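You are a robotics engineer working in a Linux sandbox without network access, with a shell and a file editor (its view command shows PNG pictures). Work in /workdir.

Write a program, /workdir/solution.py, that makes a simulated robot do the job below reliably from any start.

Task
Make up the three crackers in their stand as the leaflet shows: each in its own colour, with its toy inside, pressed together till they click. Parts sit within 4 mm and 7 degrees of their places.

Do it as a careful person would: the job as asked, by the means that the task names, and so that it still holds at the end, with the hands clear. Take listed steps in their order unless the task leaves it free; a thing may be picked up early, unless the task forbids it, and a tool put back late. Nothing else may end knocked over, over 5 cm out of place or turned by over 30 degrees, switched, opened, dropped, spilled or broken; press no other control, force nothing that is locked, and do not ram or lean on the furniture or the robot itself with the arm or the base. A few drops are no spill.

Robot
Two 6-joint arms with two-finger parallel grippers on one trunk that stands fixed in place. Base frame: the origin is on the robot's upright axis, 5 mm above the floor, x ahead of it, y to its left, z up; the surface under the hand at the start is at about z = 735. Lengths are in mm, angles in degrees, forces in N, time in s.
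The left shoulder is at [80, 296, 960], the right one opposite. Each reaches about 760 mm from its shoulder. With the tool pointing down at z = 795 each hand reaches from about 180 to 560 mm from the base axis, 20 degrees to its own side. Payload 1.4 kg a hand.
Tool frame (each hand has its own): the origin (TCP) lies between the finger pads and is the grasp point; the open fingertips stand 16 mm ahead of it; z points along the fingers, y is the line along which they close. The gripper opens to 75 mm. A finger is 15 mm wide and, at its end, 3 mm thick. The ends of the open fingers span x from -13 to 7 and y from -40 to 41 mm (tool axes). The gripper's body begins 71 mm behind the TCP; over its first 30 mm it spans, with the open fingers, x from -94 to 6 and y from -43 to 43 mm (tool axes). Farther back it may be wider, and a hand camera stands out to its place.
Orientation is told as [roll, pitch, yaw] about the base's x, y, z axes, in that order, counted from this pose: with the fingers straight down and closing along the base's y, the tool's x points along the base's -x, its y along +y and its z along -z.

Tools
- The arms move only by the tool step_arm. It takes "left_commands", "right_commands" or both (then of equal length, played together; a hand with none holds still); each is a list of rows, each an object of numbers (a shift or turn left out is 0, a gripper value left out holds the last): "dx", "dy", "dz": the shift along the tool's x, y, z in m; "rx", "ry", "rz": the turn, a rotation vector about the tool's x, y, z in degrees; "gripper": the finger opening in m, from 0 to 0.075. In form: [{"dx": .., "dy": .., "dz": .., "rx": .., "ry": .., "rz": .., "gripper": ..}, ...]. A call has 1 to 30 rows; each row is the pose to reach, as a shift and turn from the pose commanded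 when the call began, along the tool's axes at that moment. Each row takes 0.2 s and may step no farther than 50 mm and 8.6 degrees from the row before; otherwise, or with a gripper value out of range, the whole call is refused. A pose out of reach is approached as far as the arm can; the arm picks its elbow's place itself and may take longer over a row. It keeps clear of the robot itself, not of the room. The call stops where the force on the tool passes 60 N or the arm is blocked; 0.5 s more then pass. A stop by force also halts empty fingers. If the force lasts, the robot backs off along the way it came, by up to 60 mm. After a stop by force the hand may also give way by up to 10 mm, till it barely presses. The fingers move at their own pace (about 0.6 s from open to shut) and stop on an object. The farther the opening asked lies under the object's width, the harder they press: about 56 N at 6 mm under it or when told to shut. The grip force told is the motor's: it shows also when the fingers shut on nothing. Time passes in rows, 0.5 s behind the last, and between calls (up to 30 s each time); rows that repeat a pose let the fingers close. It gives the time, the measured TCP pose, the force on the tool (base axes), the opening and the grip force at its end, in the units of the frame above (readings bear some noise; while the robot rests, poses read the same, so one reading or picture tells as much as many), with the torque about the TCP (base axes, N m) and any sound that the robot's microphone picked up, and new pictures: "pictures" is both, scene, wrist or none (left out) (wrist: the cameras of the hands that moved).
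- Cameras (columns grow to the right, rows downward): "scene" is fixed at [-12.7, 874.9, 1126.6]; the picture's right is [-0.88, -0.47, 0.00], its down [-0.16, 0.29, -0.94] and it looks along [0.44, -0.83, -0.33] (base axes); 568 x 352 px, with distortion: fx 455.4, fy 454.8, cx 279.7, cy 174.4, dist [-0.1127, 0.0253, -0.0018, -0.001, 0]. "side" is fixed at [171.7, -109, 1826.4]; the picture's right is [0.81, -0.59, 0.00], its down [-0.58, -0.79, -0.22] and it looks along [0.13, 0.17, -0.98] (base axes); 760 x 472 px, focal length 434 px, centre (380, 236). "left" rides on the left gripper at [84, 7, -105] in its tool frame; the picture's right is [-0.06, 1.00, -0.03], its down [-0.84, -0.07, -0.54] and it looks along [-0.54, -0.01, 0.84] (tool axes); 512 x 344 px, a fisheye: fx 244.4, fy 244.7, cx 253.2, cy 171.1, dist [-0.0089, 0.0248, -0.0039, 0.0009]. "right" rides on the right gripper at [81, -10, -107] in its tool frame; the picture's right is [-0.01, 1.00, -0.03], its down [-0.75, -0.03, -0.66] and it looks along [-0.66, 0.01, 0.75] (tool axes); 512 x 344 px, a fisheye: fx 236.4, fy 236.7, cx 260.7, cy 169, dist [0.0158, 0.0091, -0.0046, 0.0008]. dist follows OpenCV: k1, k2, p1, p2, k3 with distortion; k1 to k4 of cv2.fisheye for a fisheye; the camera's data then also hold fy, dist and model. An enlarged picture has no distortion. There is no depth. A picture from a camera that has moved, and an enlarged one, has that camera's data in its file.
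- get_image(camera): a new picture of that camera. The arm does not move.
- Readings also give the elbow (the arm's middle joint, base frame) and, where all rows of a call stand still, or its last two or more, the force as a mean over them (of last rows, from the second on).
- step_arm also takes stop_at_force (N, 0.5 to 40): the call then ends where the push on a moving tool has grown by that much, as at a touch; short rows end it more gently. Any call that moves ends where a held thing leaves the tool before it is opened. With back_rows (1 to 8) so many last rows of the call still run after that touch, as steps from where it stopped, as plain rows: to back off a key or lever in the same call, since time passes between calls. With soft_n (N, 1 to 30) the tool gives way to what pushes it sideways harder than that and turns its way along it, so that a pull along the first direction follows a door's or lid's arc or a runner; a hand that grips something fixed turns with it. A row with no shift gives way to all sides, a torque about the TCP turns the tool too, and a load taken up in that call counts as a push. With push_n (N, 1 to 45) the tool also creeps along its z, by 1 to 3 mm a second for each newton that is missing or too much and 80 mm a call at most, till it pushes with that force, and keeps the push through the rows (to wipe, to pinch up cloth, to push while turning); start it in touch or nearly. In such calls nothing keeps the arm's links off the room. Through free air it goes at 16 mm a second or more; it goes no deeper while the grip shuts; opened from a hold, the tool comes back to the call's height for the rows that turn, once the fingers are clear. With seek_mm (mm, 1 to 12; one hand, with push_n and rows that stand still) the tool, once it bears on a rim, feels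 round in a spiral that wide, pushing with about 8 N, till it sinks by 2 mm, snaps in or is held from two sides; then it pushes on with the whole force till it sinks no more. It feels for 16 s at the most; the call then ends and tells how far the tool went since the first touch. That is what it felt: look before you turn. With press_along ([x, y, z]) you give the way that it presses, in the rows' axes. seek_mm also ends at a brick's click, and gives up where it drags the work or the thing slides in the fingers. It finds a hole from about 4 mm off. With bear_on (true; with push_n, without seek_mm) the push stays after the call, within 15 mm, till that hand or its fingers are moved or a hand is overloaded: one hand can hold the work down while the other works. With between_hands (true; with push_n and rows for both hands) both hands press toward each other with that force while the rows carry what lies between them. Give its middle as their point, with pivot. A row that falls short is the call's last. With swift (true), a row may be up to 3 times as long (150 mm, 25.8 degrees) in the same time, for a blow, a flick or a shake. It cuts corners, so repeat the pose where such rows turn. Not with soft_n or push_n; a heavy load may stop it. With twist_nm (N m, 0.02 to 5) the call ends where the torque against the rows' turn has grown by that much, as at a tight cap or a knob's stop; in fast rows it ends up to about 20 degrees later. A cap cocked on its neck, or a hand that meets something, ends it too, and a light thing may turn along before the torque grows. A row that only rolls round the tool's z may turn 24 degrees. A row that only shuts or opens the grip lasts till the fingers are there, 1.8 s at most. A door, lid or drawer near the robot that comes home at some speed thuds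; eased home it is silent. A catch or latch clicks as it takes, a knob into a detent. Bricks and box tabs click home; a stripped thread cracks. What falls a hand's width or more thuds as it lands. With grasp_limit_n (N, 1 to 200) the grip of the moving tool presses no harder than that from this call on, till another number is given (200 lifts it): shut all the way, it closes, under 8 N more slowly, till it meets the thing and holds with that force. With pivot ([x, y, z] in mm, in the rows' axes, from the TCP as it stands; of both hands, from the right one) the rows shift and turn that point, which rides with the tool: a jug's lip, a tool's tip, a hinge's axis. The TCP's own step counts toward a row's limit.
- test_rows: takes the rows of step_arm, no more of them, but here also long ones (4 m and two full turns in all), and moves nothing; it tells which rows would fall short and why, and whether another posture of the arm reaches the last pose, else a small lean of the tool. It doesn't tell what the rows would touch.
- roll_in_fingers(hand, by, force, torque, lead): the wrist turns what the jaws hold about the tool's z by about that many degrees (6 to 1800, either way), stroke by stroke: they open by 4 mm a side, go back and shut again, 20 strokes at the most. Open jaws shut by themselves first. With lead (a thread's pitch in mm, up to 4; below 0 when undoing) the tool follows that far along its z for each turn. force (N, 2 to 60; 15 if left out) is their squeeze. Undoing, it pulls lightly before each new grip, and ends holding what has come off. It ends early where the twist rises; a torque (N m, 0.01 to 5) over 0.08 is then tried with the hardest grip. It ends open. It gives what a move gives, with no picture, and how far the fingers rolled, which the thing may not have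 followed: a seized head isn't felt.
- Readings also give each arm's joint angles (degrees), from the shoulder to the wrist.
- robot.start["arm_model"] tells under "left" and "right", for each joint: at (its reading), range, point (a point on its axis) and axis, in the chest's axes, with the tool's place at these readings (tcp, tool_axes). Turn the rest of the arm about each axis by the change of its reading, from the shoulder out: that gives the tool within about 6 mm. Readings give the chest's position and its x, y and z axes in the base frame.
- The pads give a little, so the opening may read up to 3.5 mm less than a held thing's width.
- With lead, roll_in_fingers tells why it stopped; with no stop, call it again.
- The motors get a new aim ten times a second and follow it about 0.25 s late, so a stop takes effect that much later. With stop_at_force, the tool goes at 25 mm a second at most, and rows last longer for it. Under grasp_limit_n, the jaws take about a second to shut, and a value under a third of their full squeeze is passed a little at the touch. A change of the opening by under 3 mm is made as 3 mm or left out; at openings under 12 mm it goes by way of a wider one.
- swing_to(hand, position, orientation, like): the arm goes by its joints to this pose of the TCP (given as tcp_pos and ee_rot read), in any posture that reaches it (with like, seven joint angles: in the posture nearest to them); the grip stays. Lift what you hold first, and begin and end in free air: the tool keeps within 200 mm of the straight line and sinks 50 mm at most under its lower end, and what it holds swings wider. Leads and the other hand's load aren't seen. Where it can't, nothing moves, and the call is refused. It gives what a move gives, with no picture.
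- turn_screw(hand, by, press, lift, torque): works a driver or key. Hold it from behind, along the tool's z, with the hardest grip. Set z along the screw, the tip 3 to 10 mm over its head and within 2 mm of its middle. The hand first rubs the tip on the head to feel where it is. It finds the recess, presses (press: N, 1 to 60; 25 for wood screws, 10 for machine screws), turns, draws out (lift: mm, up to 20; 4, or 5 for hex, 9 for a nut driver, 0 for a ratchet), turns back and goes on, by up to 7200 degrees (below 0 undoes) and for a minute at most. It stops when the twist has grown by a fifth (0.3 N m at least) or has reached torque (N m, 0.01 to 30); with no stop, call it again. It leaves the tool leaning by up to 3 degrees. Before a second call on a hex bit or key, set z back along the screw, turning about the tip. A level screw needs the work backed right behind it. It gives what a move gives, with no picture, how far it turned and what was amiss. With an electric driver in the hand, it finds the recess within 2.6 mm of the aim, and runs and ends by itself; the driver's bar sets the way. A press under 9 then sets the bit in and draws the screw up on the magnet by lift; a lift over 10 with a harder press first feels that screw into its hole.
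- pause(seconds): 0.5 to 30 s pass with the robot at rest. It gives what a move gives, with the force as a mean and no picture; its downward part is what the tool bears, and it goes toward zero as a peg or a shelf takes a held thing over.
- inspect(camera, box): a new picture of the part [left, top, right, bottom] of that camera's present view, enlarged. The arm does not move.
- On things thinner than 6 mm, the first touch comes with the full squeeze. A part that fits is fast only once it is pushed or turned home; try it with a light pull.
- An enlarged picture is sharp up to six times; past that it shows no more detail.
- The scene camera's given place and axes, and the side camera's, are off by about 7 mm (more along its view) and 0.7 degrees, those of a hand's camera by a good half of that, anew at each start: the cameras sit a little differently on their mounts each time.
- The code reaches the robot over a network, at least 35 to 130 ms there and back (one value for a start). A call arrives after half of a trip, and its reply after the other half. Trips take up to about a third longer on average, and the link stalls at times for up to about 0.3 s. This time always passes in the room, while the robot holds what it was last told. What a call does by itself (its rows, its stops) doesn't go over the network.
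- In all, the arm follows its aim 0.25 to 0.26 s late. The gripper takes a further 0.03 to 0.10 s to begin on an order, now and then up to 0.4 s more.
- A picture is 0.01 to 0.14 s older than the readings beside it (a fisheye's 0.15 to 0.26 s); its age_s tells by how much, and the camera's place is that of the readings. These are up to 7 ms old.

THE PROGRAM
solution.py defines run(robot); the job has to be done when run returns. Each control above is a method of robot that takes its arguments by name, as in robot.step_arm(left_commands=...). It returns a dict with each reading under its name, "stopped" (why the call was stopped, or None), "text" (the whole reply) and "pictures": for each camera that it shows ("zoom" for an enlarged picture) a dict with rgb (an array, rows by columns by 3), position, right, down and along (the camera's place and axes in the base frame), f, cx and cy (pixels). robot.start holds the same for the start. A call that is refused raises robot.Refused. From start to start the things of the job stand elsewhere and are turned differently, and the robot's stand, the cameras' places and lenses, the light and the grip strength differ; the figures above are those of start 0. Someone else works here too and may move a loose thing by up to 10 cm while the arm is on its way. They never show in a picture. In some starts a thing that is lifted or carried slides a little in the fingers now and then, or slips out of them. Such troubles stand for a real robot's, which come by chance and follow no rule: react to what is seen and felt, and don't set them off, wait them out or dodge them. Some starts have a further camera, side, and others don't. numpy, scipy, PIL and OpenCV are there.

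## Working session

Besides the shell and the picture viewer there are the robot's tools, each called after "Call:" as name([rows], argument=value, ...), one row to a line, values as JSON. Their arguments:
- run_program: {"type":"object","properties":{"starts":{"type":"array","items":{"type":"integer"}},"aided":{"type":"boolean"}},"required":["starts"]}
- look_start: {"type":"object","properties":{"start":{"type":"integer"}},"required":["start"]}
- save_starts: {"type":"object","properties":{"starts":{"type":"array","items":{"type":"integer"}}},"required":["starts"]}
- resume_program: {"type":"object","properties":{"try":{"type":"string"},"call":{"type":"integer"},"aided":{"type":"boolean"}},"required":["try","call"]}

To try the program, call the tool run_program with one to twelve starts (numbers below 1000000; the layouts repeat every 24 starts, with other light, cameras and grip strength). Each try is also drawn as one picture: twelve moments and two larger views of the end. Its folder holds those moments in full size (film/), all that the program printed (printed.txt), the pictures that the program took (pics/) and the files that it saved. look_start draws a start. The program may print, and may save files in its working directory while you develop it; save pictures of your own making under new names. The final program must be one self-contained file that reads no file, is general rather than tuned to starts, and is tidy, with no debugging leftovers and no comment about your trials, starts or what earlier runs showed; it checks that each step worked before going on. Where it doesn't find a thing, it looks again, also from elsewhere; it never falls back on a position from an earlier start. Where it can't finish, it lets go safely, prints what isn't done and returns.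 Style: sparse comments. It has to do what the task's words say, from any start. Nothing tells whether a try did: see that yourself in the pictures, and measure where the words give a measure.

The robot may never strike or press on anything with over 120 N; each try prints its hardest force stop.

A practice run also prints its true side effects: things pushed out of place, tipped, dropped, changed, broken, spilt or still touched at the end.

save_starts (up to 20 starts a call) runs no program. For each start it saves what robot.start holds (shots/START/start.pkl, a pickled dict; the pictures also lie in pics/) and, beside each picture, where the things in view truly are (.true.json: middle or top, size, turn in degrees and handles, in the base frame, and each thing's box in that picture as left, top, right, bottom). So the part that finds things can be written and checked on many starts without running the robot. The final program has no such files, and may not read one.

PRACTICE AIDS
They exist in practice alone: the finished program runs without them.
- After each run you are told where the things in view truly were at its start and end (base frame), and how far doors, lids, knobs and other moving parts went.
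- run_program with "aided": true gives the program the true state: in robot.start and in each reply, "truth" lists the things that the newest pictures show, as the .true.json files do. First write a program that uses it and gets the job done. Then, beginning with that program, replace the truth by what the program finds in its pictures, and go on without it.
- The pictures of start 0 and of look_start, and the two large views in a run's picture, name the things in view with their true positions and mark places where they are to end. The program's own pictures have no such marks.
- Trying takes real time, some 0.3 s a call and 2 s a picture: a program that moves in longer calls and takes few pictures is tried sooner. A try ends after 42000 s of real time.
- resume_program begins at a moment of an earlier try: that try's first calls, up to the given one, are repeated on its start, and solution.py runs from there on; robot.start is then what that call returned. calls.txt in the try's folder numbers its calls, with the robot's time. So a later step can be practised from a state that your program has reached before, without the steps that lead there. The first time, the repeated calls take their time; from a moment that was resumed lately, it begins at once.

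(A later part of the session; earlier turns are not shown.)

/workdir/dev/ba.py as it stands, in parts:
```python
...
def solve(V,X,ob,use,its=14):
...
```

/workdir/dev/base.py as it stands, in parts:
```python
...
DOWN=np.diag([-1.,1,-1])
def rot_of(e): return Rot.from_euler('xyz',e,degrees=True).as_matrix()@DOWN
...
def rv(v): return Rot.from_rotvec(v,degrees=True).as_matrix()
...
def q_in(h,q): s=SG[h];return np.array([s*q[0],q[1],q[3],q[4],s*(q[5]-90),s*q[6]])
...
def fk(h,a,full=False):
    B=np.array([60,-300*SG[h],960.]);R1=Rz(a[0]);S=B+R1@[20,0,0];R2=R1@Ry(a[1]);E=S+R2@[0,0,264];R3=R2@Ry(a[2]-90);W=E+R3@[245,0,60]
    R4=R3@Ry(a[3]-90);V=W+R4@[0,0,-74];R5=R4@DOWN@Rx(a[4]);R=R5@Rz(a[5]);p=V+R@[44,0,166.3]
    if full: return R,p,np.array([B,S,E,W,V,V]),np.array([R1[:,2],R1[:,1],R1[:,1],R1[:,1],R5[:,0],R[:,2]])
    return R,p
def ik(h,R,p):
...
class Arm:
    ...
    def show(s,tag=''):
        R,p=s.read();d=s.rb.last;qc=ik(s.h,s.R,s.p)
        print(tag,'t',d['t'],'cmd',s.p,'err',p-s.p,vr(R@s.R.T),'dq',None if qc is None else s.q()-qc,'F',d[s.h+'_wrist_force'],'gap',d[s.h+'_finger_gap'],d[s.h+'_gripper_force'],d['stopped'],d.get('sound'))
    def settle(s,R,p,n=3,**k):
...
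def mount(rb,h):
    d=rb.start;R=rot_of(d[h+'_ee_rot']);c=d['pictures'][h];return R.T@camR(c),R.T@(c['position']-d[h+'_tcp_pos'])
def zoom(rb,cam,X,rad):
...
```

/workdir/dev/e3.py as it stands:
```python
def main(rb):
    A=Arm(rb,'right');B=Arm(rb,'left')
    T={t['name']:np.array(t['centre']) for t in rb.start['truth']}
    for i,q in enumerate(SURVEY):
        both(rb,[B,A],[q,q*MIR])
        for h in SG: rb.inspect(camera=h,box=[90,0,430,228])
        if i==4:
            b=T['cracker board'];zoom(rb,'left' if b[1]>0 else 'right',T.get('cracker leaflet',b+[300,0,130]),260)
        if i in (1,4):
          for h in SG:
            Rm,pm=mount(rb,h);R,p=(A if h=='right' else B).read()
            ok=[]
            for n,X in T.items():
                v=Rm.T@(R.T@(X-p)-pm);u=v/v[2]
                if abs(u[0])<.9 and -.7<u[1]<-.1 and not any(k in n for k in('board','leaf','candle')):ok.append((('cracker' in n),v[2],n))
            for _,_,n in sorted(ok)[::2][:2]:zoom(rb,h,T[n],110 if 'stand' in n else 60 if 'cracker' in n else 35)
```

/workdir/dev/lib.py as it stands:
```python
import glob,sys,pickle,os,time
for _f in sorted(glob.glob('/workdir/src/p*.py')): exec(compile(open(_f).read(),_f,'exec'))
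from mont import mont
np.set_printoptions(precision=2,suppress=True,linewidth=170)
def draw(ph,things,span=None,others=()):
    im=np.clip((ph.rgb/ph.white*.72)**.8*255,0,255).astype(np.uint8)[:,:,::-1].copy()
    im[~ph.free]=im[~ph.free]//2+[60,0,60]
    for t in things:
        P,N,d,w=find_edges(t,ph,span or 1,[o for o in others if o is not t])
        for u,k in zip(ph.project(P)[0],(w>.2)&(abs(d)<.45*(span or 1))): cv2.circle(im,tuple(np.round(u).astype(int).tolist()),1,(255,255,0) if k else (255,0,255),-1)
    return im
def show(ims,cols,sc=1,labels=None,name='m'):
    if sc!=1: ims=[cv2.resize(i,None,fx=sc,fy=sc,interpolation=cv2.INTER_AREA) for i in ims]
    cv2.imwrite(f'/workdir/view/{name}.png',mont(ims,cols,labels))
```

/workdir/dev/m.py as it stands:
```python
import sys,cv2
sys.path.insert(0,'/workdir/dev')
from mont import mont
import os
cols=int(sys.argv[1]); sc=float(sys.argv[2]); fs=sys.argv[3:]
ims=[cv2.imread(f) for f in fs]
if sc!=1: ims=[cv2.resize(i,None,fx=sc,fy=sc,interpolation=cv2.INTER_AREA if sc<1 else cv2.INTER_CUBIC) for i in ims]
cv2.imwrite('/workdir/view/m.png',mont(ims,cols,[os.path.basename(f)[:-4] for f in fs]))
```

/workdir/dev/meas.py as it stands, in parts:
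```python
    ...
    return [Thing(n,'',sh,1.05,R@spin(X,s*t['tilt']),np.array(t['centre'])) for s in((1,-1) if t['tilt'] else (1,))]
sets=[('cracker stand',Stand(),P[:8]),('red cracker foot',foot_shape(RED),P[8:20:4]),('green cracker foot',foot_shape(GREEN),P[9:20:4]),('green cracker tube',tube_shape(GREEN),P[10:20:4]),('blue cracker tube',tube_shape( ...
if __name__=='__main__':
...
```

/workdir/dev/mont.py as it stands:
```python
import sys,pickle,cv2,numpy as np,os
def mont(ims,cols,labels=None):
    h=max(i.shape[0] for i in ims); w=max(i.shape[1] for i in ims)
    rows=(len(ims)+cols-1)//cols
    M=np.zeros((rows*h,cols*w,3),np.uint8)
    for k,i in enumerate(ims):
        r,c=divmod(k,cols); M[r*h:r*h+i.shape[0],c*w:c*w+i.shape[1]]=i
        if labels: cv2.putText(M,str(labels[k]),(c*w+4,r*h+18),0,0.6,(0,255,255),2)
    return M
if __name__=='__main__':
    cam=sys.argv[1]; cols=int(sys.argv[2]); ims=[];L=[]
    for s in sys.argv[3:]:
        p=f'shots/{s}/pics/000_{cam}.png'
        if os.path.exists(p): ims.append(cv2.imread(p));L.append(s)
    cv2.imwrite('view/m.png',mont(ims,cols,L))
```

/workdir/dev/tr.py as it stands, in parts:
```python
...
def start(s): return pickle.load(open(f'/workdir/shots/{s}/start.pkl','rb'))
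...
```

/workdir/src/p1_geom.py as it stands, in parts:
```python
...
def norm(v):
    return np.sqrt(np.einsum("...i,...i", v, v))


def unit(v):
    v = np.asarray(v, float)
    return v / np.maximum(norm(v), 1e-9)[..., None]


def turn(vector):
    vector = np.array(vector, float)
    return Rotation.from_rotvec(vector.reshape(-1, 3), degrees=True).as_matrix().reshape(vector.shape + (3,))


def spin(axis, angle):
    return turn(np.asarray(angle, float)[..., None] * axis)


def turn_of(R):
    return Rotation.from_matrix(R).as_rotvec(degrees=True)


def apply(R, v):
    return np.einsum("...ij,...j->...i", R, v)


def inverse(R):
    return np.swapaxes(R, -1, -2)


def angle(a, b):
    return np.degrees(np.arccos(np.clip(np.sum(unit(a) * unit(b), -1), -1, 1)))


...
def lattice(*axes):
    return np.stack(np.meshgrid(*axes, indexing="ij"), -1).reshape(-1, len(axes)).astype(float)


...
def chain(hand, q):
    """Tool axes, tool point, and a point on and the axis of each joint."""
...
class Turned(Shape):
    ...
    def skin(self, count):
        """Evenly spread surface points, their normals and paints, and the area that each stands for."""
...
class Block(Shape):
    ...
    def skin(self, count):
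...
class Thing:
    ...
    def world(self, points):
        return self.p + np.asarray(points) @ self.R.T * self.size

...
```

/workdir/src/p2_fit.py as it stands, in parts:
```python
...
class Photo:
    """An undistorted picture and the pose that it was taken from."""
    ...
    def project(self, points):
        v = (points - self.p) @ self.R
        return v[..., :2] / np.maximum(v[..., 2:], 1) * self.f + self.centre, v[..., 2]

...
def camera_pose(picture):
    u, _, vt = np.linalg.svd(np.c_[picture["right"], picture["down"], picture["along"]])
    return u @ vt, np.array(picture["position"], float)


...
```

```bash
cd /workdir/dev && cat > stiff.py <<'E'
from base import *
L=pickle.load(open('/workdir/runs/007_start4/log.pkl','rb'));h='left'
R,p=rot_of(L[0][2]['left_ee_rot']),np.array(L[0][2]['left_tcp_pos']);D=[];T=[]
for n,k,o in L[1:]:
    if n!='step_arm':continue
    r=k['left_commands'][-1];p=p+R@[r['dx'],r['dy'],r['dz']]*1000;R=R@rv([r['rx'],r['ry'],r['rz']])
    q=ik(h,rot_of(o['left_ee_rot']),np.array(o['left_tcp_pos']));Rr,pr,P,AX=fk(h,q,True)
    F=np.array(o.get('left_mean force',o['left_wrist_force']));D.append(q-ik(h,R,p));T.append(np.cross(AX,pr-P)@F/1000+AX@o['left_torque'])
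    if len(D) in(1,2,3,4,5,6,7,8,9,10,20,27,28,29,30):print(D[-1],T[-1],q-q_in(h,o['left_joint angles']))
D=np.array(D);T=np.array(T)
for j in range(6):
    m=abs(D[:,j])>1.3 if j else abs(D[:,j])>.5
    A=np.c_[np.radians(D[m,j]),np.sign(D[m,j])];c=np.linalg.lstsq(A,T[m,j],rcond=None)[0];print(j,m.sum(),c,np.std(A@c-T[m,j]))
E
python3 stiff.py
```

```text
[-0.14 -0.9  -0.03  0.33 -0.24 -0.52] [ 0.05 -0.25 -0.23 -0.06 -0.04  0.01] [ 0.06  0.06 -0.05  0.09  0.06 -0.02]
[-0.01 -0.79  0.04 -0.6  -0.28 -0.23] [-0.09 -0.16 -0.15 -0.07  0.05 -0.02] [-0.   -0.03  0.01 -0.03  0.02  0.07]
[-0.06 -0.75  0.13 -0.73 -0.28 -0.28] [-0.04 -0.08  0.24  0.23 -0.01 -0.03] [ 0.05 -0.09  0.01 -0.07  0.02  0.02]
[-0.19 -0.75  0.04 -0.64 -0.39 -0.41] [ 0.39 -0.15 -0.3  -0.17 -0.2   0.06] [-0.09 -0.09  0.02 -0.08  0.01 -0.01]
[-0.26 -0.69 -0.12 -0.43 -0.35 -0.18] [-0.02 -0.54 -0.63 -0.26  0.05 -0.01] [ 0.05  0.07 -0.04  0.03 -0.05  0.02]
[-0.26 -0.6  -0.07 -0.56 -0.37 -0.37] [ 0.04  0.26  0.54  0.29 -0.03  0.02] [ 0.05 -0.04  0.01  0.    0.03  0.03]
[-0.23 -0.62 -0.06 -0.54 -0.37 -0.34] [-0.07 -0.11 -0.13 -0.07  0.02  0.04] [-0.02  0.04  0.01  0.02  0.03 -0.04]
[0.31 0.34 0.52 0.39 0.39 0.29] [-0.1   0.27  0.49  0.28  0.04  0.05] [ 0.02  0.   -0.01  0.06 -0.01  0.09]
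[0.26 0.72 0.37 0.34 0.39 0.54] [0.01 0.26 0.43 0.21 0.01 0.04] [-0.03 -0.02  0.05  0.01 -0.01  0.04]
[0.28 0.9  0.4  0.32 0.41 0.27] [-0.    0.29  0.   -0.17 -0.01  0.04] [-0.01 -0.04 -0.03 -0.02  0.01 -0.03]
[ 0.17 -0.71 -0.35  0.36  0.1   0.1 ] [ 0.09 -0.41 -0.44 -0.18 -0.05  0.02] [ 0.    0.02 -0.03  0.01  0.    0.  ]
[ 0.16 -3.98 -0.79  3.97  0.1   0.1 ] [-0.02 -4.3  -1.38  1.02  0.03  0.01] [-0.    0.03  0.05 -0.08  0.   -0.  ]
[ 0.19 -5.29 -0.83  5.32  0.1   0.12] [ 0.   -5.77 -1.69  1.5  -0.02  0.03] [ 0.02 -0.    0.06 -0.06  0.    0.02]
[ 0.19 -6.2  -1.45  7.25  0.1   0.12] [-0.07 -7.36 -2.26  1.85  0.06 -0.02] [ 0.02 -0.01 -0.01  0.01  0.    0.02]
[ 0.19 -4.89 -1.52  6.01  0.1   0.12] [-0.23 -6.99 -2.83  1.12  0.1  -0.02] [ 0.02 -0.   -0.03  0.04  0.    0.02]
0 3 [-0.97  1.58] 0.1827522631227987
1 19 [78.34 -0.56] 0.5925482732010958
2 7 [53.13  1.19] 0.23198792059962917
3 16 [14.87 -0.12] 0.5754037275602035
4 5 [8.7  0.27] 0.032030708274590404
5 7 [11.27 -0.15] 0.07878001782933271
```

```bash
cd /workdir/dev
ls ../runs/005_start4/*.png ../runs/004_start4/*.png | tr '\n' ' '; python3 m.py 3 .9 $(ls ../runs/00[45]_start4/g*.png | head -4) ../runs/006_start1/pics/002_zoom.png ../runs/006_start1/pics/003_zoom.png
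```

```text
../runs/004_start4/film.png ../runs/005_start4/film.png ../runs/005_start4/g0a.png ../runs/005_start4/g0b.png ../runs/005_start4/g0c.png ../runs/005_start4/g1a.png ../runs/005_start4/g1b.png ../runs/005_start4/g1c.png ../runs/005_start4/g2a.png ../runs/005_start4/g2b.png ../runs/005_start4/g2c.png ../runs/005_start4/g3a.png ../runs/005_start4/g3b.png ../runs/005_start4/g3c.png ../runs/005_start4/g4a.png ../runs/005_start4/g4b.png ../runs/005_start4/pl00.png ../runs/005_start4/pl01.png ../runs/005_start4/pl02.png ../runs/005_start4/pl03.png ../runs/005_start4/pl04.png ../runs/005_start4/pl05.png ../runs/005_start4/pl06.png ../runs/005_start4/pl07.png ../runs/005_start4/pl08.png ../runs/005_start4/pl09.png ../runs/005_start4/pl10.png ../runs/005_start4/pl11.png ../runs/005_start4/pl12.png ../runs/005_start4/pl13.png ../runs/005_start4/pl14.png ../runs/005_start4/pl15.png ../runs/005_start4/pl16.png ../runs/005_start4/pl17.png ../runs/005_start4/pl18.png ../runs/005_start4/pl19.png ../runs/005_start4/pr00.png ../runs/005_start4/pr01.png ../runs/005_start4/pr02.png ../runs/005_start4/pr03.png ../runs/005_start4/pr04.png ../runs/005_start4/pr05.png ../runs/005_start4/pr06.png ../runs/005_start4/pr07.png ../runs/005_start4/pr08.png ../runs/005_start4/pr09.png ../runs/005_start4/pr10.png ../runs/005_start4/pr11.png 
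```

View /workdir/view/m.png

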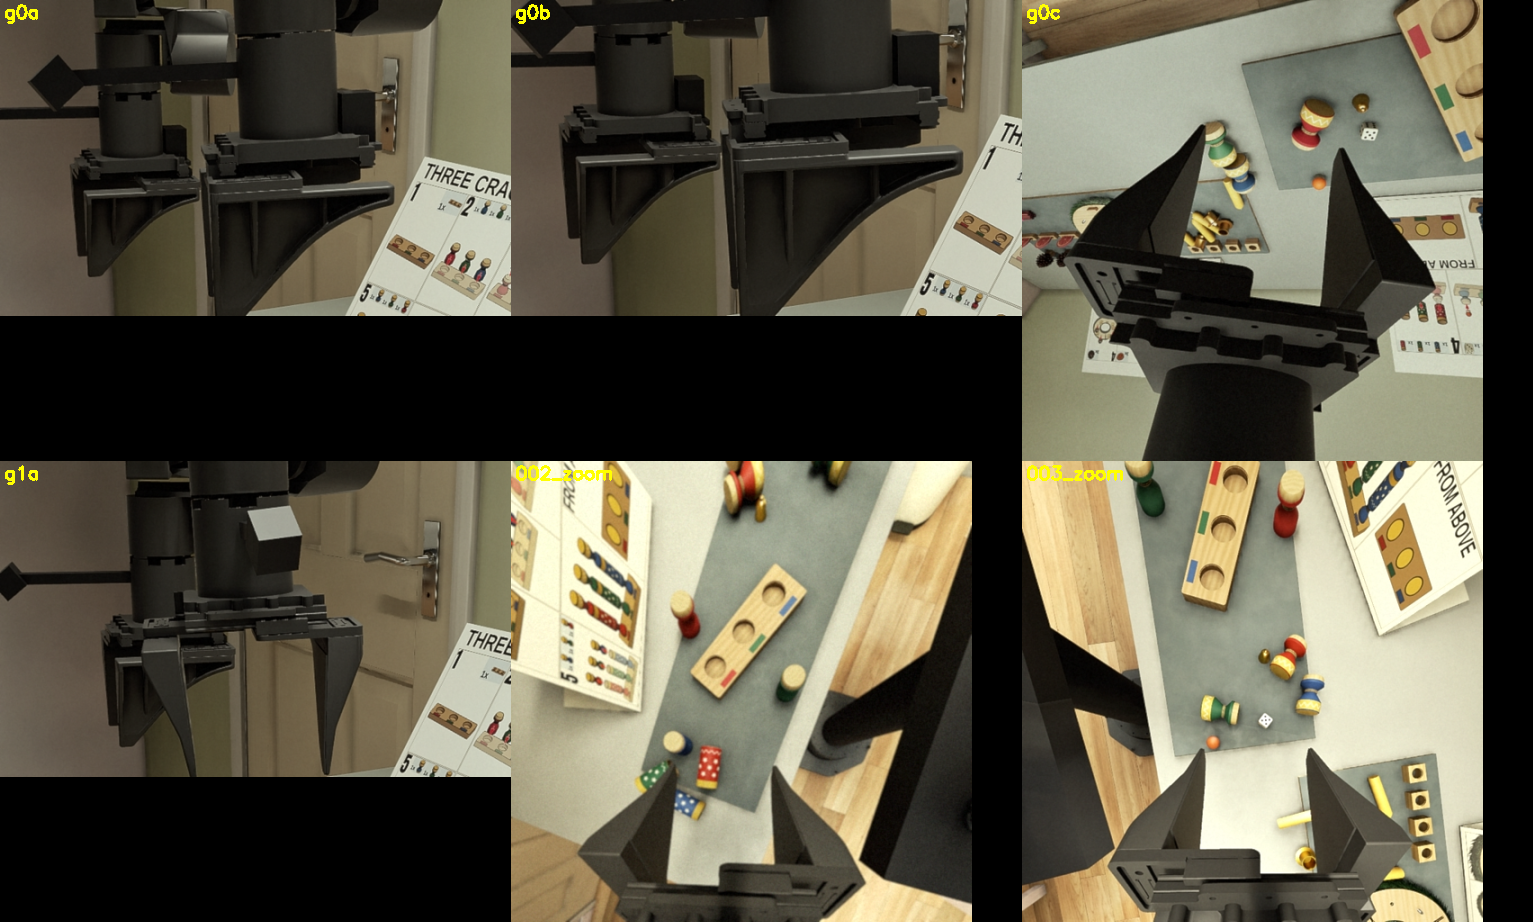

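```bash
cd /workdir/src && cat > p3_arm.py <<'E'


# ---------------------------------------------------------------- the arms

STIFFNESS = np.radians([80, 80, 80, 11, 10, 10]) * 1000
FRICTION = np.array([.27, .8, .6, .5, .42, .38])
# rows: joint offsets, sag per N m, play, and the camera's turn and shift on its bracket
USUAL_ERRORS = np.array([[0] * 6, [0, .02, .02, .27, .5, .5], [.15, .1, .1, .1, .1, .1], [0] * 6])
ERROR_SPREAD = np.array([[1, 1, 1, 3, 3, 3], [.01, .02, .02, .2, .3, .3], [.06] * 6, [.4, .4, .4, 5, 5, 5]])
# sections of a finger: tool z, least tool x, thickness
FINGER = np.array([(-71, -93, 22), (-56, -93, 22), (-38, -45, 17), (-5, -17, 6), (16, -3, 3)], float)
WIDE_VIEW = [90, 0, 430, 228]


class Trouble(Exception):
    """A step did not work out."""


def jacobian(hand, q, point=None):
    """Shift of a point on the tool, and the tool's turn, for a degree of each joint."""
    _, p, points, axes = chain(hand, q)
    point = p if point is None else point
    return np.concatenate([np.radians(np.cross(axes, point[..., None, :] - points)), axes], -1)


def true_joints(hand, q, slack, errors):
    R, _, points, axes = chain(hand, q)
    middles = np.array([points[0], (points[1] + points[2]) / 2, (points[2] + points[3]) / 2,
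                        .3 * points[3] + .7 * points[4], points[4] + 35 * R[:, 2], points[4] + 70 * R[:, 2]])
    weights = np.triu(np.tile([0, 14.4, 9.6, 4.6, 3.9, 6.9], (6, 1)))
    load = (np.cross(weights @ middles - weights.sum(1)[:, None] * points, -Z) * axes).sum(1) / 1000
    return q + errors[0] + errors[1] * load + errors[2] * np.r_[slack, np.tanh(load[1:] / .05)]


class Arm:
    """q holds the joint angles as read and aim those last commanded; paths are given in true angles."""

    def __init__(self, robot, hand):
        self.robot, self.hand, self.lens = robot, hand, robot.start["pictures"][hand]
        self.errors, self.lag = USUAL_ERRORS.copy(), np.array([-FRICTION, FRICTION])
        self.white = np.full(3, 180, np.float32)
        self.q, self.slack, self.held, self.clicked = None, 0., None, False
        self.read(robot.start)
        self.aim = self.q
        (R, p), (camera_R, camera_p) = chain(hand, self.q)[:2], camera_pose(self.lens)
        self.mount = R.T @ camera_R, (camera_p - p) @ R

    def read(self, reply):
        self.reply, side, key = reply, SIDE[self.hand], self.hand + "_"
        q = (np.delete(reply[key + "joint angles"], 2) - [0, 0, 0, 0, 90, 0]) * [side, 1, 1, 1, side, side]
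        R, p = chain(self.hand, q)[:2]
        told = Rotation.from_euler("xyz", reply[key + "ee_rot"], degrees=True).as_matrix() @ DOWN
        weight = np.repeat([.3, 1], 3)
        J = jacobian(self.hand, q) * weight
        q = q + np.linalg.solve(J @ J.T + np.eye(6), J @ (np.r_[reply[key + "tcp_pos"] - p, turn_of(told @ R.T)] * weight))
        if self.q is not None:
            self.slack = np.clip(self.slack - (q - self.q)[0] / USUAL_ERRORS[2, 0], -1, 1)
        self.q, self.gap = q, reply[key + "finger_gap"]
        self.force = np.array(reply.get(key + "mean force", reply[key + "wrist_force"]))
        self.clicked |= "click" in reply.get("text", "").lower()

    @property
    def joints(self):
        return true_joints(self.hand, self.q, self.slack, self.errors)

    @property
    def pose(self):
        return chain(self.hand, self.joints)[:2]

    @property
    def load(self):
        """The held thing where it is now."""
        R, p = self.pose
        return self.held.at(R @ self.held.R, p + R @ self.held.p)

    def hold(self, thing):
        R, p = self.pose
        self.held = thing.at(R.T @ thing.R, (thing.p - p) @ R)

    def bracket(self, errors=None):
        error = (self.errors if errors is None else errors)[3]
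        return turn(error[:3]) @ self.mount[0], self.mount[1] + error[3:]

    def camera(self, joints, errors=None):
        (R, p), (camera_R, camera_p) = chain(self.hand, joints)[:2], self.bracket(errors)
        return R @ camera_R, p + R @ camera_p

    def send(self, aims, opening=None, pace=1., **options):
        """Command joint angles, through rows as short as step_arm wants them."""
        aims = np.vstack([self.aim, np.clip(aims, LOWEST, HIGHEST)])
        fine = []
        for a, b in zip(aims, aims[1:]):
            rate = (b - a) @ jacobian(self.hand, np.linspace(a, b, 5))
            count = int(max(norm(rate[:, :3]).max() / 42, norm(rate[:, 3:]).max() / 7.5) / pace) + 1
            fine.extend(np.linspace(a, b, count + 1)[1:])
        for first in range(0, len(fine), 30):
            part = np.array(fine[first:first + 30])
            (R, p), (Rs, ps) = chain(self.hand, self.aim)[:2], chain(self.hand, part)[:2]
            rows = [dict(zip(("dx", "dy", "dz", "rx", "ry", "rz"), row), **{} if opening is None else
                         {"gripper": float(np.clip(opening, 0, 75)) / 1000})
                    for row in np.c_[(ps - p) @ R / 1000, turn_of(R.T @ Rs)].tolist()]
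            self.read(self.robot.step_arm(**{self.hand + "_commands": rows}, **options))
            self.aim = part[-1]
            if self.reply["stopped"]:
                why = self.reply["stopped"]
                self.aim = self.q
                raise Trouble(f"the {self.hand} arm was stopped: {why}")

    def follow(self, path, **options):
        """Go through joint angles, leading each joint by the lag that its friction has shown."""
        goals = np.atleast_2d(path) - (self.joints - self.q)
        aims, before, lead = [], self.q, np.clip(self.aim - self.q, *self.lag)
        for goal in goals:
            way = np.sign(goal - before) * (abs(goal - before) > .04)
            wanted = np.where(way == 0, .8 * lead + .2 * self.lag.mean(0), np.where(way > 0, *self.lag[::-1]))
            if not aims:
                aims.append(before + .8 * wanted + .2 * self.lag.mean(0))
            before, lead = goal, wanted
            aims.append(goal + lead)
        self.send(aims, **options)
        self.lag += .6 * np.clip(goals[-1] - self.q, -.6, .6) * [way < 0, way > 0]
        half = np.clip((self.lag[1] - self.lag[0]) / 2, .2 * FRICTION, 3 * FRICTION)
        self.lag = np.clip(self.lag.mean(0), -2.5, 2.5) + [-half, half]

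    def photo(self, box=WIDE_VIEW):
        photo = Photo(self.robot.inspect(camera=self.hand, box=box)["pictures"]["zoom"])
        photo.arm, photo.q, photo.slack, photo.gap = self, self.q, self.slack, self.gap
        self.register(photo)
        return photo

    def register(self, photo):
        """Give a photo its pose and white, and mask the hand in it."""
        photo.white, (photo.R, photo.p) = self.white, self.bracket()
        pieces = [lattice([-88, 6], [-44, 44], [-92, -62]), lattice([-73, -15], [-30, 30], [-140, -92])]
        for side, k in itertools.product((-1, 1), range(len(FINGER) - 1)):
            pieces.append(np.vstack([lattice([x - 1.5, 7.5], side * (photo.gap / 2 + np.array([-1, thick + 1.5])), [z + 1])
                                     for z, x, thick in FINGER[k:k + 2]]))
        mask = np.ones(photo.rgb.shape[:2], np.uint8)
        for piece in pieces:
            cv2.fillConvexPoly(mask, cv2.convexHull(photo.project(piece)[0].round().astype(np.int32)), 0)
        photo.free = mask > 0
        photo.R, photo.p = self.camera(true_joints(self.hand, photo.q, photo.slack, self.errors))

    def close_up(self, things, margin=10):
        """A photo of just the part of the view that holds the things."""
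        points = np.vstack([t.world(t.shape.skin(60)[0]) for t in things])
        R, p = self.camera(self.joints)
        v, lens = (points - p) @ R, self.lens
        v[:, 2] = np.maximum(v[:, 2], 20)
        K = np.array([[lens["f"], 0, lens["cx"]], [0, lens.get("fy", lens["f"]), lens["cy"]], [0, 0, 1]])
        pixels = cv2.fisheye.distortPoints(v[None, :, :2] / v[None, :, 2:], K, np.array(lens["dist"], float))[0]
        size = np.array(lens["rgb"].shape[1::-1])
        half = np.clip(np.ptp(pixels, axis=0).max() / 2 + margin * lens["f"] / norm(v).min(), 20, 130)
        middle = np.clip((pixels.min(0) + pixels.max(0)) / 2, [half + 30, half], size - [half + 30, half])
        return self.photo(np.r_[middle - half, middle + half].round().astype(int).tolist())
E
cat > p4_calib.py <<'E'


# ---------------------------------------------------------------- calibration

def track_features(photos):
    """Points seen in three photos or more. Gives them and, per sighting, the photo, the point and the ray."""
    sift, rays, codes = cv2.SIFT_create(2500, contrastThreshold=.015), [], []
    for photo in photos:
        mask = cv2.erode(photo.free.astype(np.uint8), np.ones((25, 25)))
        keys, code = sift.detectAndCompute(cv2.cvtColor(photo.rgb, cv2.COLOR_RGB2GRAY), mask)
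        rays.append(photo.rays(np.array([key.pt for key in keys]).reshape(-1, 2) - .25))
        codes.append(np.sqrt(code / code.sum(1)[:, None]) if keys else [])
    first, links = np.cumsum([0] + [len(r) for r in rays]), [np.zeros((2, 0), int)]
    for i, j in itertools.combinations(np.flatnonzero(np.diff(first) > 20), 2):
        alike = codes[i] @ codes[j].T
        b, (second, best) = alike.argmax(1), np.partition(alike, -2, axis=1)[:, -2:].T
        a = np.flatnonzero((1 - best < .56 * (1 - second)) & (alike.argmax(0)[b] == np.arange(len(b))))
        if len(a) >= 20:
            ra, rb = rays[i][a], rays[j][b[a]]
            good = cv2.findEssentialMat(ra[:, :2] / ra[:, 2:], rb[:, :2] / rb[:, 2:], np.eye(3), cv2.USAC_FAST, .999, .003)[1]
            if good is not None and good.sum() >= 15:
                links.append(np.array([a + first[i], b[a] + first[j]])[:, good[:, 0] > 0])
    links, rays, view = np.hstack(links), np.vstack(rays), np.repeat(np.arange(len(photos)), np.diff(first))
    track = connected_components(sparse.coo_matrix((np.ones(links.shape[1]), links), (len(rays),) * 2), False)[1]
    eyes, directions = np.array([p.p for p in photos])[view], apply(np.array([p.R for p in photos])[view], rays)
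    points, sightings = [], []
    for label in np.flatnonzero(np.bincount(track) >= 3):
        k = np.flatnonzero(track == label)
        across = np.eye(3) - directions[k, :, None] * directions[k, None, :]
        if len(set(view[k])) == len(k) and np.linalg.eigvalsh(across.sum(0))[0] > .003:
            point = np.linalg.solve(across.sum(0), apply(across, eyes[k]).sum(0))
            if angle(point - eyes[k], directions[k]).max() < 12:
                sightings += [(i, len(points)) for i in k]
                points.append(point)
    if len(points) < 30:
        raise Trouble("the cameras show too little to find the arms' errors")
    k, point = np.array(sightings).T
    return np.array(points), view[k], point, rays[k]


def find_fingertips(photos):
    """The open fingertips in the tool frame, and the rays along which these photos of one hand show them."""
    photo, (R, p) = photos[0], photos[0].arm.bracket()
    bright = np.sort([shot.rgb.max(2) for shot in photos], axis=0)[-2:].mean(0).astype(np.float32)
    fine = cv2.resize(bright, None, fx=4, fy=4, interpolation=cv2.INTER_CUBIC)
    tips, pixels = np.array([[-2, side * (photo.gap / 2 + 1.3), 16] for side in (-1, 1)]), []
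    for v in (tips - p) @ R:
        corner = ((v[:2] / v[2] * photo.f + photo.centre) * 4).astype(int) - 120
        patch = fine[corner[1]:corner[1] + 240, corner[0]:corner[0] + 240]
        dark, ground = np.percentile(patch, 1), np.median(patch)
        for _ in range(2):
            labels = ndimage.label(patch < (dark + ground) / 2)[0]
            cells = np.argwhere(labels == np.bincount(labels[-1], minlength=2)[1:].argmax() + 1)
            if len(cells) < 100 or cells[0, 0] < 16:
                return tips[:0], tips[:0]
            row, column = cells[0, 0], cells[cells[:, 0] < cells[0, 0] + 8, 1].mean()
            ground = patch[row - 12, int(column)]
        pixels.append((corner + [column + .5, row]) / 4 - .5)
    return tips, photo.rays(np.array(pixels))


def calibrate(arms, photos):
    """Find both arms' errors, and the photos' poses, from how the photos agree. Gives the points seen."""
    points, view, point, rays = track_features(photos)
    owner = np.array([arms.index(photo.arm) for photo in photos])
    tips = [find_fingertips([photo for photo in photos if photo.arm is arm]) for arm in arms]
    spread = np.r_[np.tile(ERROR_SPREAD.ravel(), 2), np.tile(np.repeat([.06, .3], 3), len(photos))]
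    x, count = np.zeros(len(spread)), ERROR_SPREAD.size

    def model(x):
        errors, shakes = USUAL_ERRORS + x[:2 * count].reshape(2, -1, 6), x[2 * count:].reshape(-1, 6)
        R, p = map(np.array, zip(*(photo.arm.camera(true_joints(photo.arm.hand, photo.q, photo.slack, errors[k]), errors[k])
                                   for k, photo in zip(owner, photos))))
        misses = []
        for arm, error, (places, seen) in zip(arms, errors, tips):
            bracket_R, bracket_p = arm.bracket(error)
            misses.append(500 * (unit(places - bracket_p) @ bracket_R - seen).ravel())
        return turn(shakes[:, :3]) @ R, p + shakes[:, 3:], misses, errors

    for k in range(16):
        R, p, misses, _ = model(x)
        if k in (0, 4):
            trials = [model(x + .01 * np.r_[step, step, np.zeros(6 * len(photos))]) for step in np.eye(count)]
            pose_J = np.stack([np.c_[turn_of(t[0] @ inverse(R)), t[1] - p] * 100 for t in trials], 2)
            pose_J = np.concatenate([pose_J, np.tile(np.eye(6), (len(photos), 1, 1))], 2)
            tip_J = sparse.block_diag([np.stack([(t[2][i] - misses[i]) * 100 for t in trials], 1) for i in (0, 1)]).tocsr()
            tip_J.resize(tip_J.shape[0], len(x) + points.size)
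        offset, seen = points[point] - p[view], apply(R[view], rays)
        along = unit(offset)
        miss = 340 * (along - seen)
        weight = (1 + (norm(miss) / max(.7, 25 * .6 ** k)) ** 2) ** -.5
        point_J = (np.eye(3) - along[:, :, None] * along[:, None]) / norm(offset)[:, None, None]
        turn_J = np.radians(inverse(np.cross(seen[:, None], np.eye(3))))
        blocks = np.concatenate([np.concatenate([turn_J, -point_J], 2) @ pose_J[view], point_J], 2)
        columns = np.c_[owner[view, None] * count + np.arange(count), 2 * count + view[:, None] * 6 + np.arange(6),
                        len(x) + point[:, None] * 3 + np.arange(3)]
        J = sparse.csr_matrix(((340 * blocks * weight[:, None, None]).ravel(), np.repeat(columns, 3, 0).ravel(),
                               np.arange(3 * len(view) + 1) * columns.shape[1]), (3 * len(view), tip_J.shape[1]))
        J, residual = sparse.vstack([J, tip_J]), np.concatenate([(miss * weight[:, None]).ravel(), *misses])
        change = spsolve((J.T @ J + sparse.diags(np.r_[spread ** -2., np.full(points.size, 1e-5)])).tocsc(),
                         J.T @ residual + np.r_[x / spread ** 2, np.zeros(points.size)])
        x, points = x - change[:len(x)], points - change[len(x):].reshape(-1, 3)
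    if np.median(norm(miss)) > 2:
        raise Trouble("the photos do not agree on the arms' errors")
    R, p, _, errors = model(x)
    for arm, error in zip(arms, errors):
        arm.errors = error
    for k, photo in enumerate(photos):
        photo.arm.register(photo)
        photo.R, photo.p = R[k], p[k]
    scatter = 1 - norm(np.stack([np.bincount(point, a) for a in along.T], 1)) / np.bincount(point)
    return points[(ndimage.maximum(norm(miss), point, np.arange(len(points))) < 2) & (scatter > .01)]
E
cd ../dev && cat >> lib.py <<'E'
class Replay:
    def __init__(s,run): s.L=pickle.load(open(f'/workdir/runs/{run}/log.pkl','rb'));s.start=s.L[0][2]
    def inspect(s,**k): return s.cur
def replay(run):
    rb=Replay(run);arms=[Arm(rb,h) for h in SIDE];P=[];T={}
    for n,k,o in rb.L:
        for t in o.get('truth') or []:T.setdefault(t['name'],t)
        if 'left_tcp_pos' in o:
            for a in arms:a.read(o)
        if n=='inspect' and k['camera'] in SIDE:
            rb.cur=o;ph=arms[k['camera']=='right'].photo(k['box']);ph.box=k['box'];P.append(ph)
    return arms,P,T
S6=[0,1,2,3,5,6,7,8,9,10,11,36]
E
cat > t_cal.py <<'E'
from lib import *
ims=[]
for s in S6:
    arms,P,T=replay(f'006_start{s}');W=[p for p in P if p.box==WIDE_VIEW];t=time.time();raw=[]
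    for a in arms:
        tips,r=find_fingertips([p for p in W if p.arm is a]);R,p=a.bracket();d=r@R.T;A=[np.eye(3)-np.outer(x,x) for x in d];raw.append(np.linalg.solve(sum(A),sum(m@x for m,x in zip(A,tips)))-p)
    pts=calibrate(arms,W);z=T['cracker board']['foot_top_z'];st=T['cracker stand']
    loc=(pts-st['centre'])@spin(Z,st['yaw']);m=(abs(loc)<[125,40,16]).all(1)&(loc[:,2]>4)
    print(s,'%.1fs'%(time.time()-t),len(pts),'stand top err',m.sum(),np.round(np.median(pts[m,2])-st['foot_top_z'][1],1))
    for a,r in zip(arms,raw):print('   ',a.errors[0],a.errors[3],'raw',r,'bl %.2f'%a.errors[2,0])
    if len(ims)<6:ims.append(draw(W[s%2],[])[256:])
show(ims,3)
E
python3 t_cal.py
```

```text
0 1.9s 31 stand top err 0 nan
    [ 0.13 -0.59  1.08  3.59  2.75 -1.82] [ 0.09  1.01 -0.46 -7.7   1.96 -1.98] raw [-6.25  2.35  0.13] bl 0.14
    [ 0.94  0.04 -0.32  1.06  0.91  1.5 ] [ -0.06   0.33   0.02 -12.17   0.13   4.55] raw [-11.81   0.27   5.36] bl 0.10
1 2.4s 39 stand top err 1 -1.5
    [-0.49  0.17  0.1   0.83  2.09  2.42] [  0.22   0.7   -0.04 -12.71  -7.11   3.25] raw [-11.89  -7.58   4.84] bl 0.10
    [-0.1   0.72 -0.45  2.17 -0.1  -0.6 ] [-0.2   0.79  0.01 -7.13  0.66 -3.89] raw [-5.81  1.15 -2.4 ] bl 0.08
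2 1.8s 40 stand top err 4 0.7
    [-0.44  1.11  0.38  1.02  0.25  0.83] [-0.03  0.82 -0.17 -9.88 -6.79  3.28] raw [-8.49 -6.53  4.66] bl 0.07
    [ 1.62 -0.24 -0.26 -1.4   1.99 -1.54] [ 0.41  0.5   0.12 -0.18 -0.41 -6.89] raw [ 0.18 -1.49 -5.15] bl 0.12
3 1.7s 53 stand top err 1 2.5
    [-0.41 -0.11 -0.4  -0.06  0.6  -1.19] [-0.84  0.77 -0.4  -8.92  0.9  -1.79] raw [-8.06  3.26  0.3 ] bl 0.08
    [ 0.32  0.5   0.29 -2.64 -0.83  0.96] [ -0.04   0.28   0.15 -10.29  -4.1   -2.83] raw [-9.98 -4.2  -2.1 ] bl 0.08
5 1.9s 32 stand top err 0 nan
    [-1.75 -0.21  0.35 -1.44  0.27 -0.61] [ 0.05 -0.01  0.03 -9.56  3.2   7.73] raw [-9.8   3.05  8.05] bl 0.17
    [-1.58 -0.77  1.    3.09  0.24 -1.13] [-0.6   1.01 -0.09 -7.75 -3.09 -1.65] raw [-6.42 -1.58  0.53] bl 0.08
6 2.1s 47 stand top err 1 -3.0
    [-1.62 -0.21  0.22 -1.36  0.93 -4.27] [ -0.33   0.46   0.01 -12.19   0.68   5.52] raw [-11.77   1.36   6.77] bl 0.10
    [-0.64  1.21 -0.5   2.3   0.29  2.83] [  0.46   0.34  -0.05  -4.61  -1.29 -12.63] raw [ -4.3   -2.25 -11.47] bl 0.07
7 1.5s 43 stand top err 4 -2.9
    [-0.78 -0.03  0.88 -1.53 -0.69 -3.44] [ 0.09  1.03 -0.21 -1.89  0.59 -2.6 ] raw [-0.38  0.68 -0.36] bl 0.08
    [ 0.07  0.52 -0.28 -0.68 -0.75  0.88] [-0.03  0.51 -0.16 -8.96  1.   -3.08] raw [-8.17  1.34 -1.89] bl 0.11
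8 1.5s 35 stand top err 3 3.1
    [-1.01  0.4  -0.66  1.02 -1.13 -2.99] [ -0.3    0.57  -0.21 -10.85  -3.09   5.59] raw [-10.25  -2.17   7.04] bl 0.08
    [ 0.86  0.59 -0.16  0.22  1.03  1.06] [  0.23   0.55  -0.13 -11.86  -0.35   5.51] raw [-11.08  -0.62   6.73] bl 0.10
9 2.0s 77 stand top err 0 nan
    [ 1.35 -0.61  0.06  2.41  1.81 -1.28] [-0.09  1.06 -0.18 -7.43 -2.39  2.35] raw [-6.26 -1.96  5.04] bl 0.07
    [ 1.26 -0.76 -0.19 -2.77 -0.59  1.63] [  0.22   0.6    0.16 -10.8    0.6   -3.89] raw [-10.26  -0.07  -2.05] bl 0.06
10 1.7s 21 stand top err 0 nan
    [-0.4   1.09  0.82  1.91 -1.88 -1.59] [  0.21  -0.06  -0.18 -13.64   0.72   3.41] raw [-13.92   0.48   3.45] bl 0.15
    [ 1.07 -0.47 -0.14  3.03  2.03  1.7 ] [  0.22   0.43   0.42 -15.15  -2.78   3.39] raw [-14.77  -3.77   4.55] bl 0.11
11 2.1s 46 stand top err 1 5.1
    [-0.81 -0.39 -0.24  2.61 -0.85 -0.08] [ 0.01  0.52  0.3  -8.3   0.55  4.79] raw [-7.46  0.08  5.9 ] bl 0.18
    [-0.41 -1.18  0.73  1.32 -0.93  0.48] [-0.22  0.8   0.07 -6.33 -1.62 -3.35] raw [-5.8  -1.18 -1.06] bl 0.07
36 1.8s 72 stand top err 7 2.5
    [ 0.26 -0.53 -0.64 -1.52  0.09  1.5 ] [ 0.1  -0.32  0.21 -8.6  -0.15  0.79] raw [-9.4  -0.67  0.59] bl 0.15
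    [ 0.02 -2.43  1.61 -3.01 -0.43 -2.75] [ 0.22  1.01 -0.16 -7.85 -0.13 -1.77] raw [-7.81 -0.39  1.64] bl 0.02
numpy/_core/fromnumeric.py:3860: RuntimeWarning: Mean of empty slice.
  return _methods._mean(a, axis=axis, dtype=dtype,
numpy/_core/_methods.py:144: RuntimeWarning: invalid value encountered in scalar divide
  ret = ret.dtype.type(ret / rcount)
```

View /workdir/view/m.png

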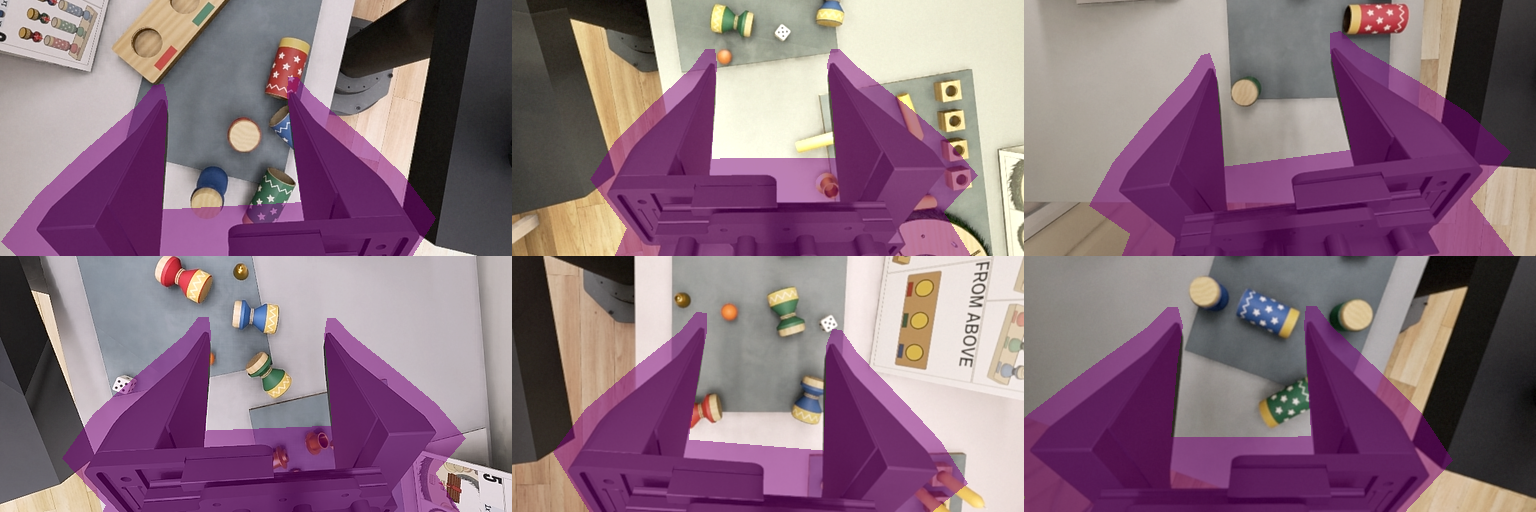

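```bash
cd /workdir/dev && sed -i 's/\[\[-2, side \* (photo.gap \/ 2 + 1.3), 16\]/[[5.5, side * (photo.gap \/ 2 + 1.6), 15.3]/' ../src/p4_calib.py && cat > t1.py <<'E'
from lib import *
arms,P,T=replay('006_start0');W=[p for p in P if p.box==WIDE_VIEW]
pts,view,point,rays=track_features(W);print(len(pts),np.bincount(view))
ims=[]
for i,p in enumerate(W):
    im=p.rgb[:,:,::-1].copy()
    for r in rays[view==i]:cv2.circle(im,tuple((r[:2]/r[2]*p.f+p.centre).astype(int).tolist()),3,(0,0,255),-1)
    ims.append(im)
show(ims,5,.6)
E
python3 t1.py
```

```text
46 [21  1  8  6  4  1  6  1 30 25 15 10 21  3]
```

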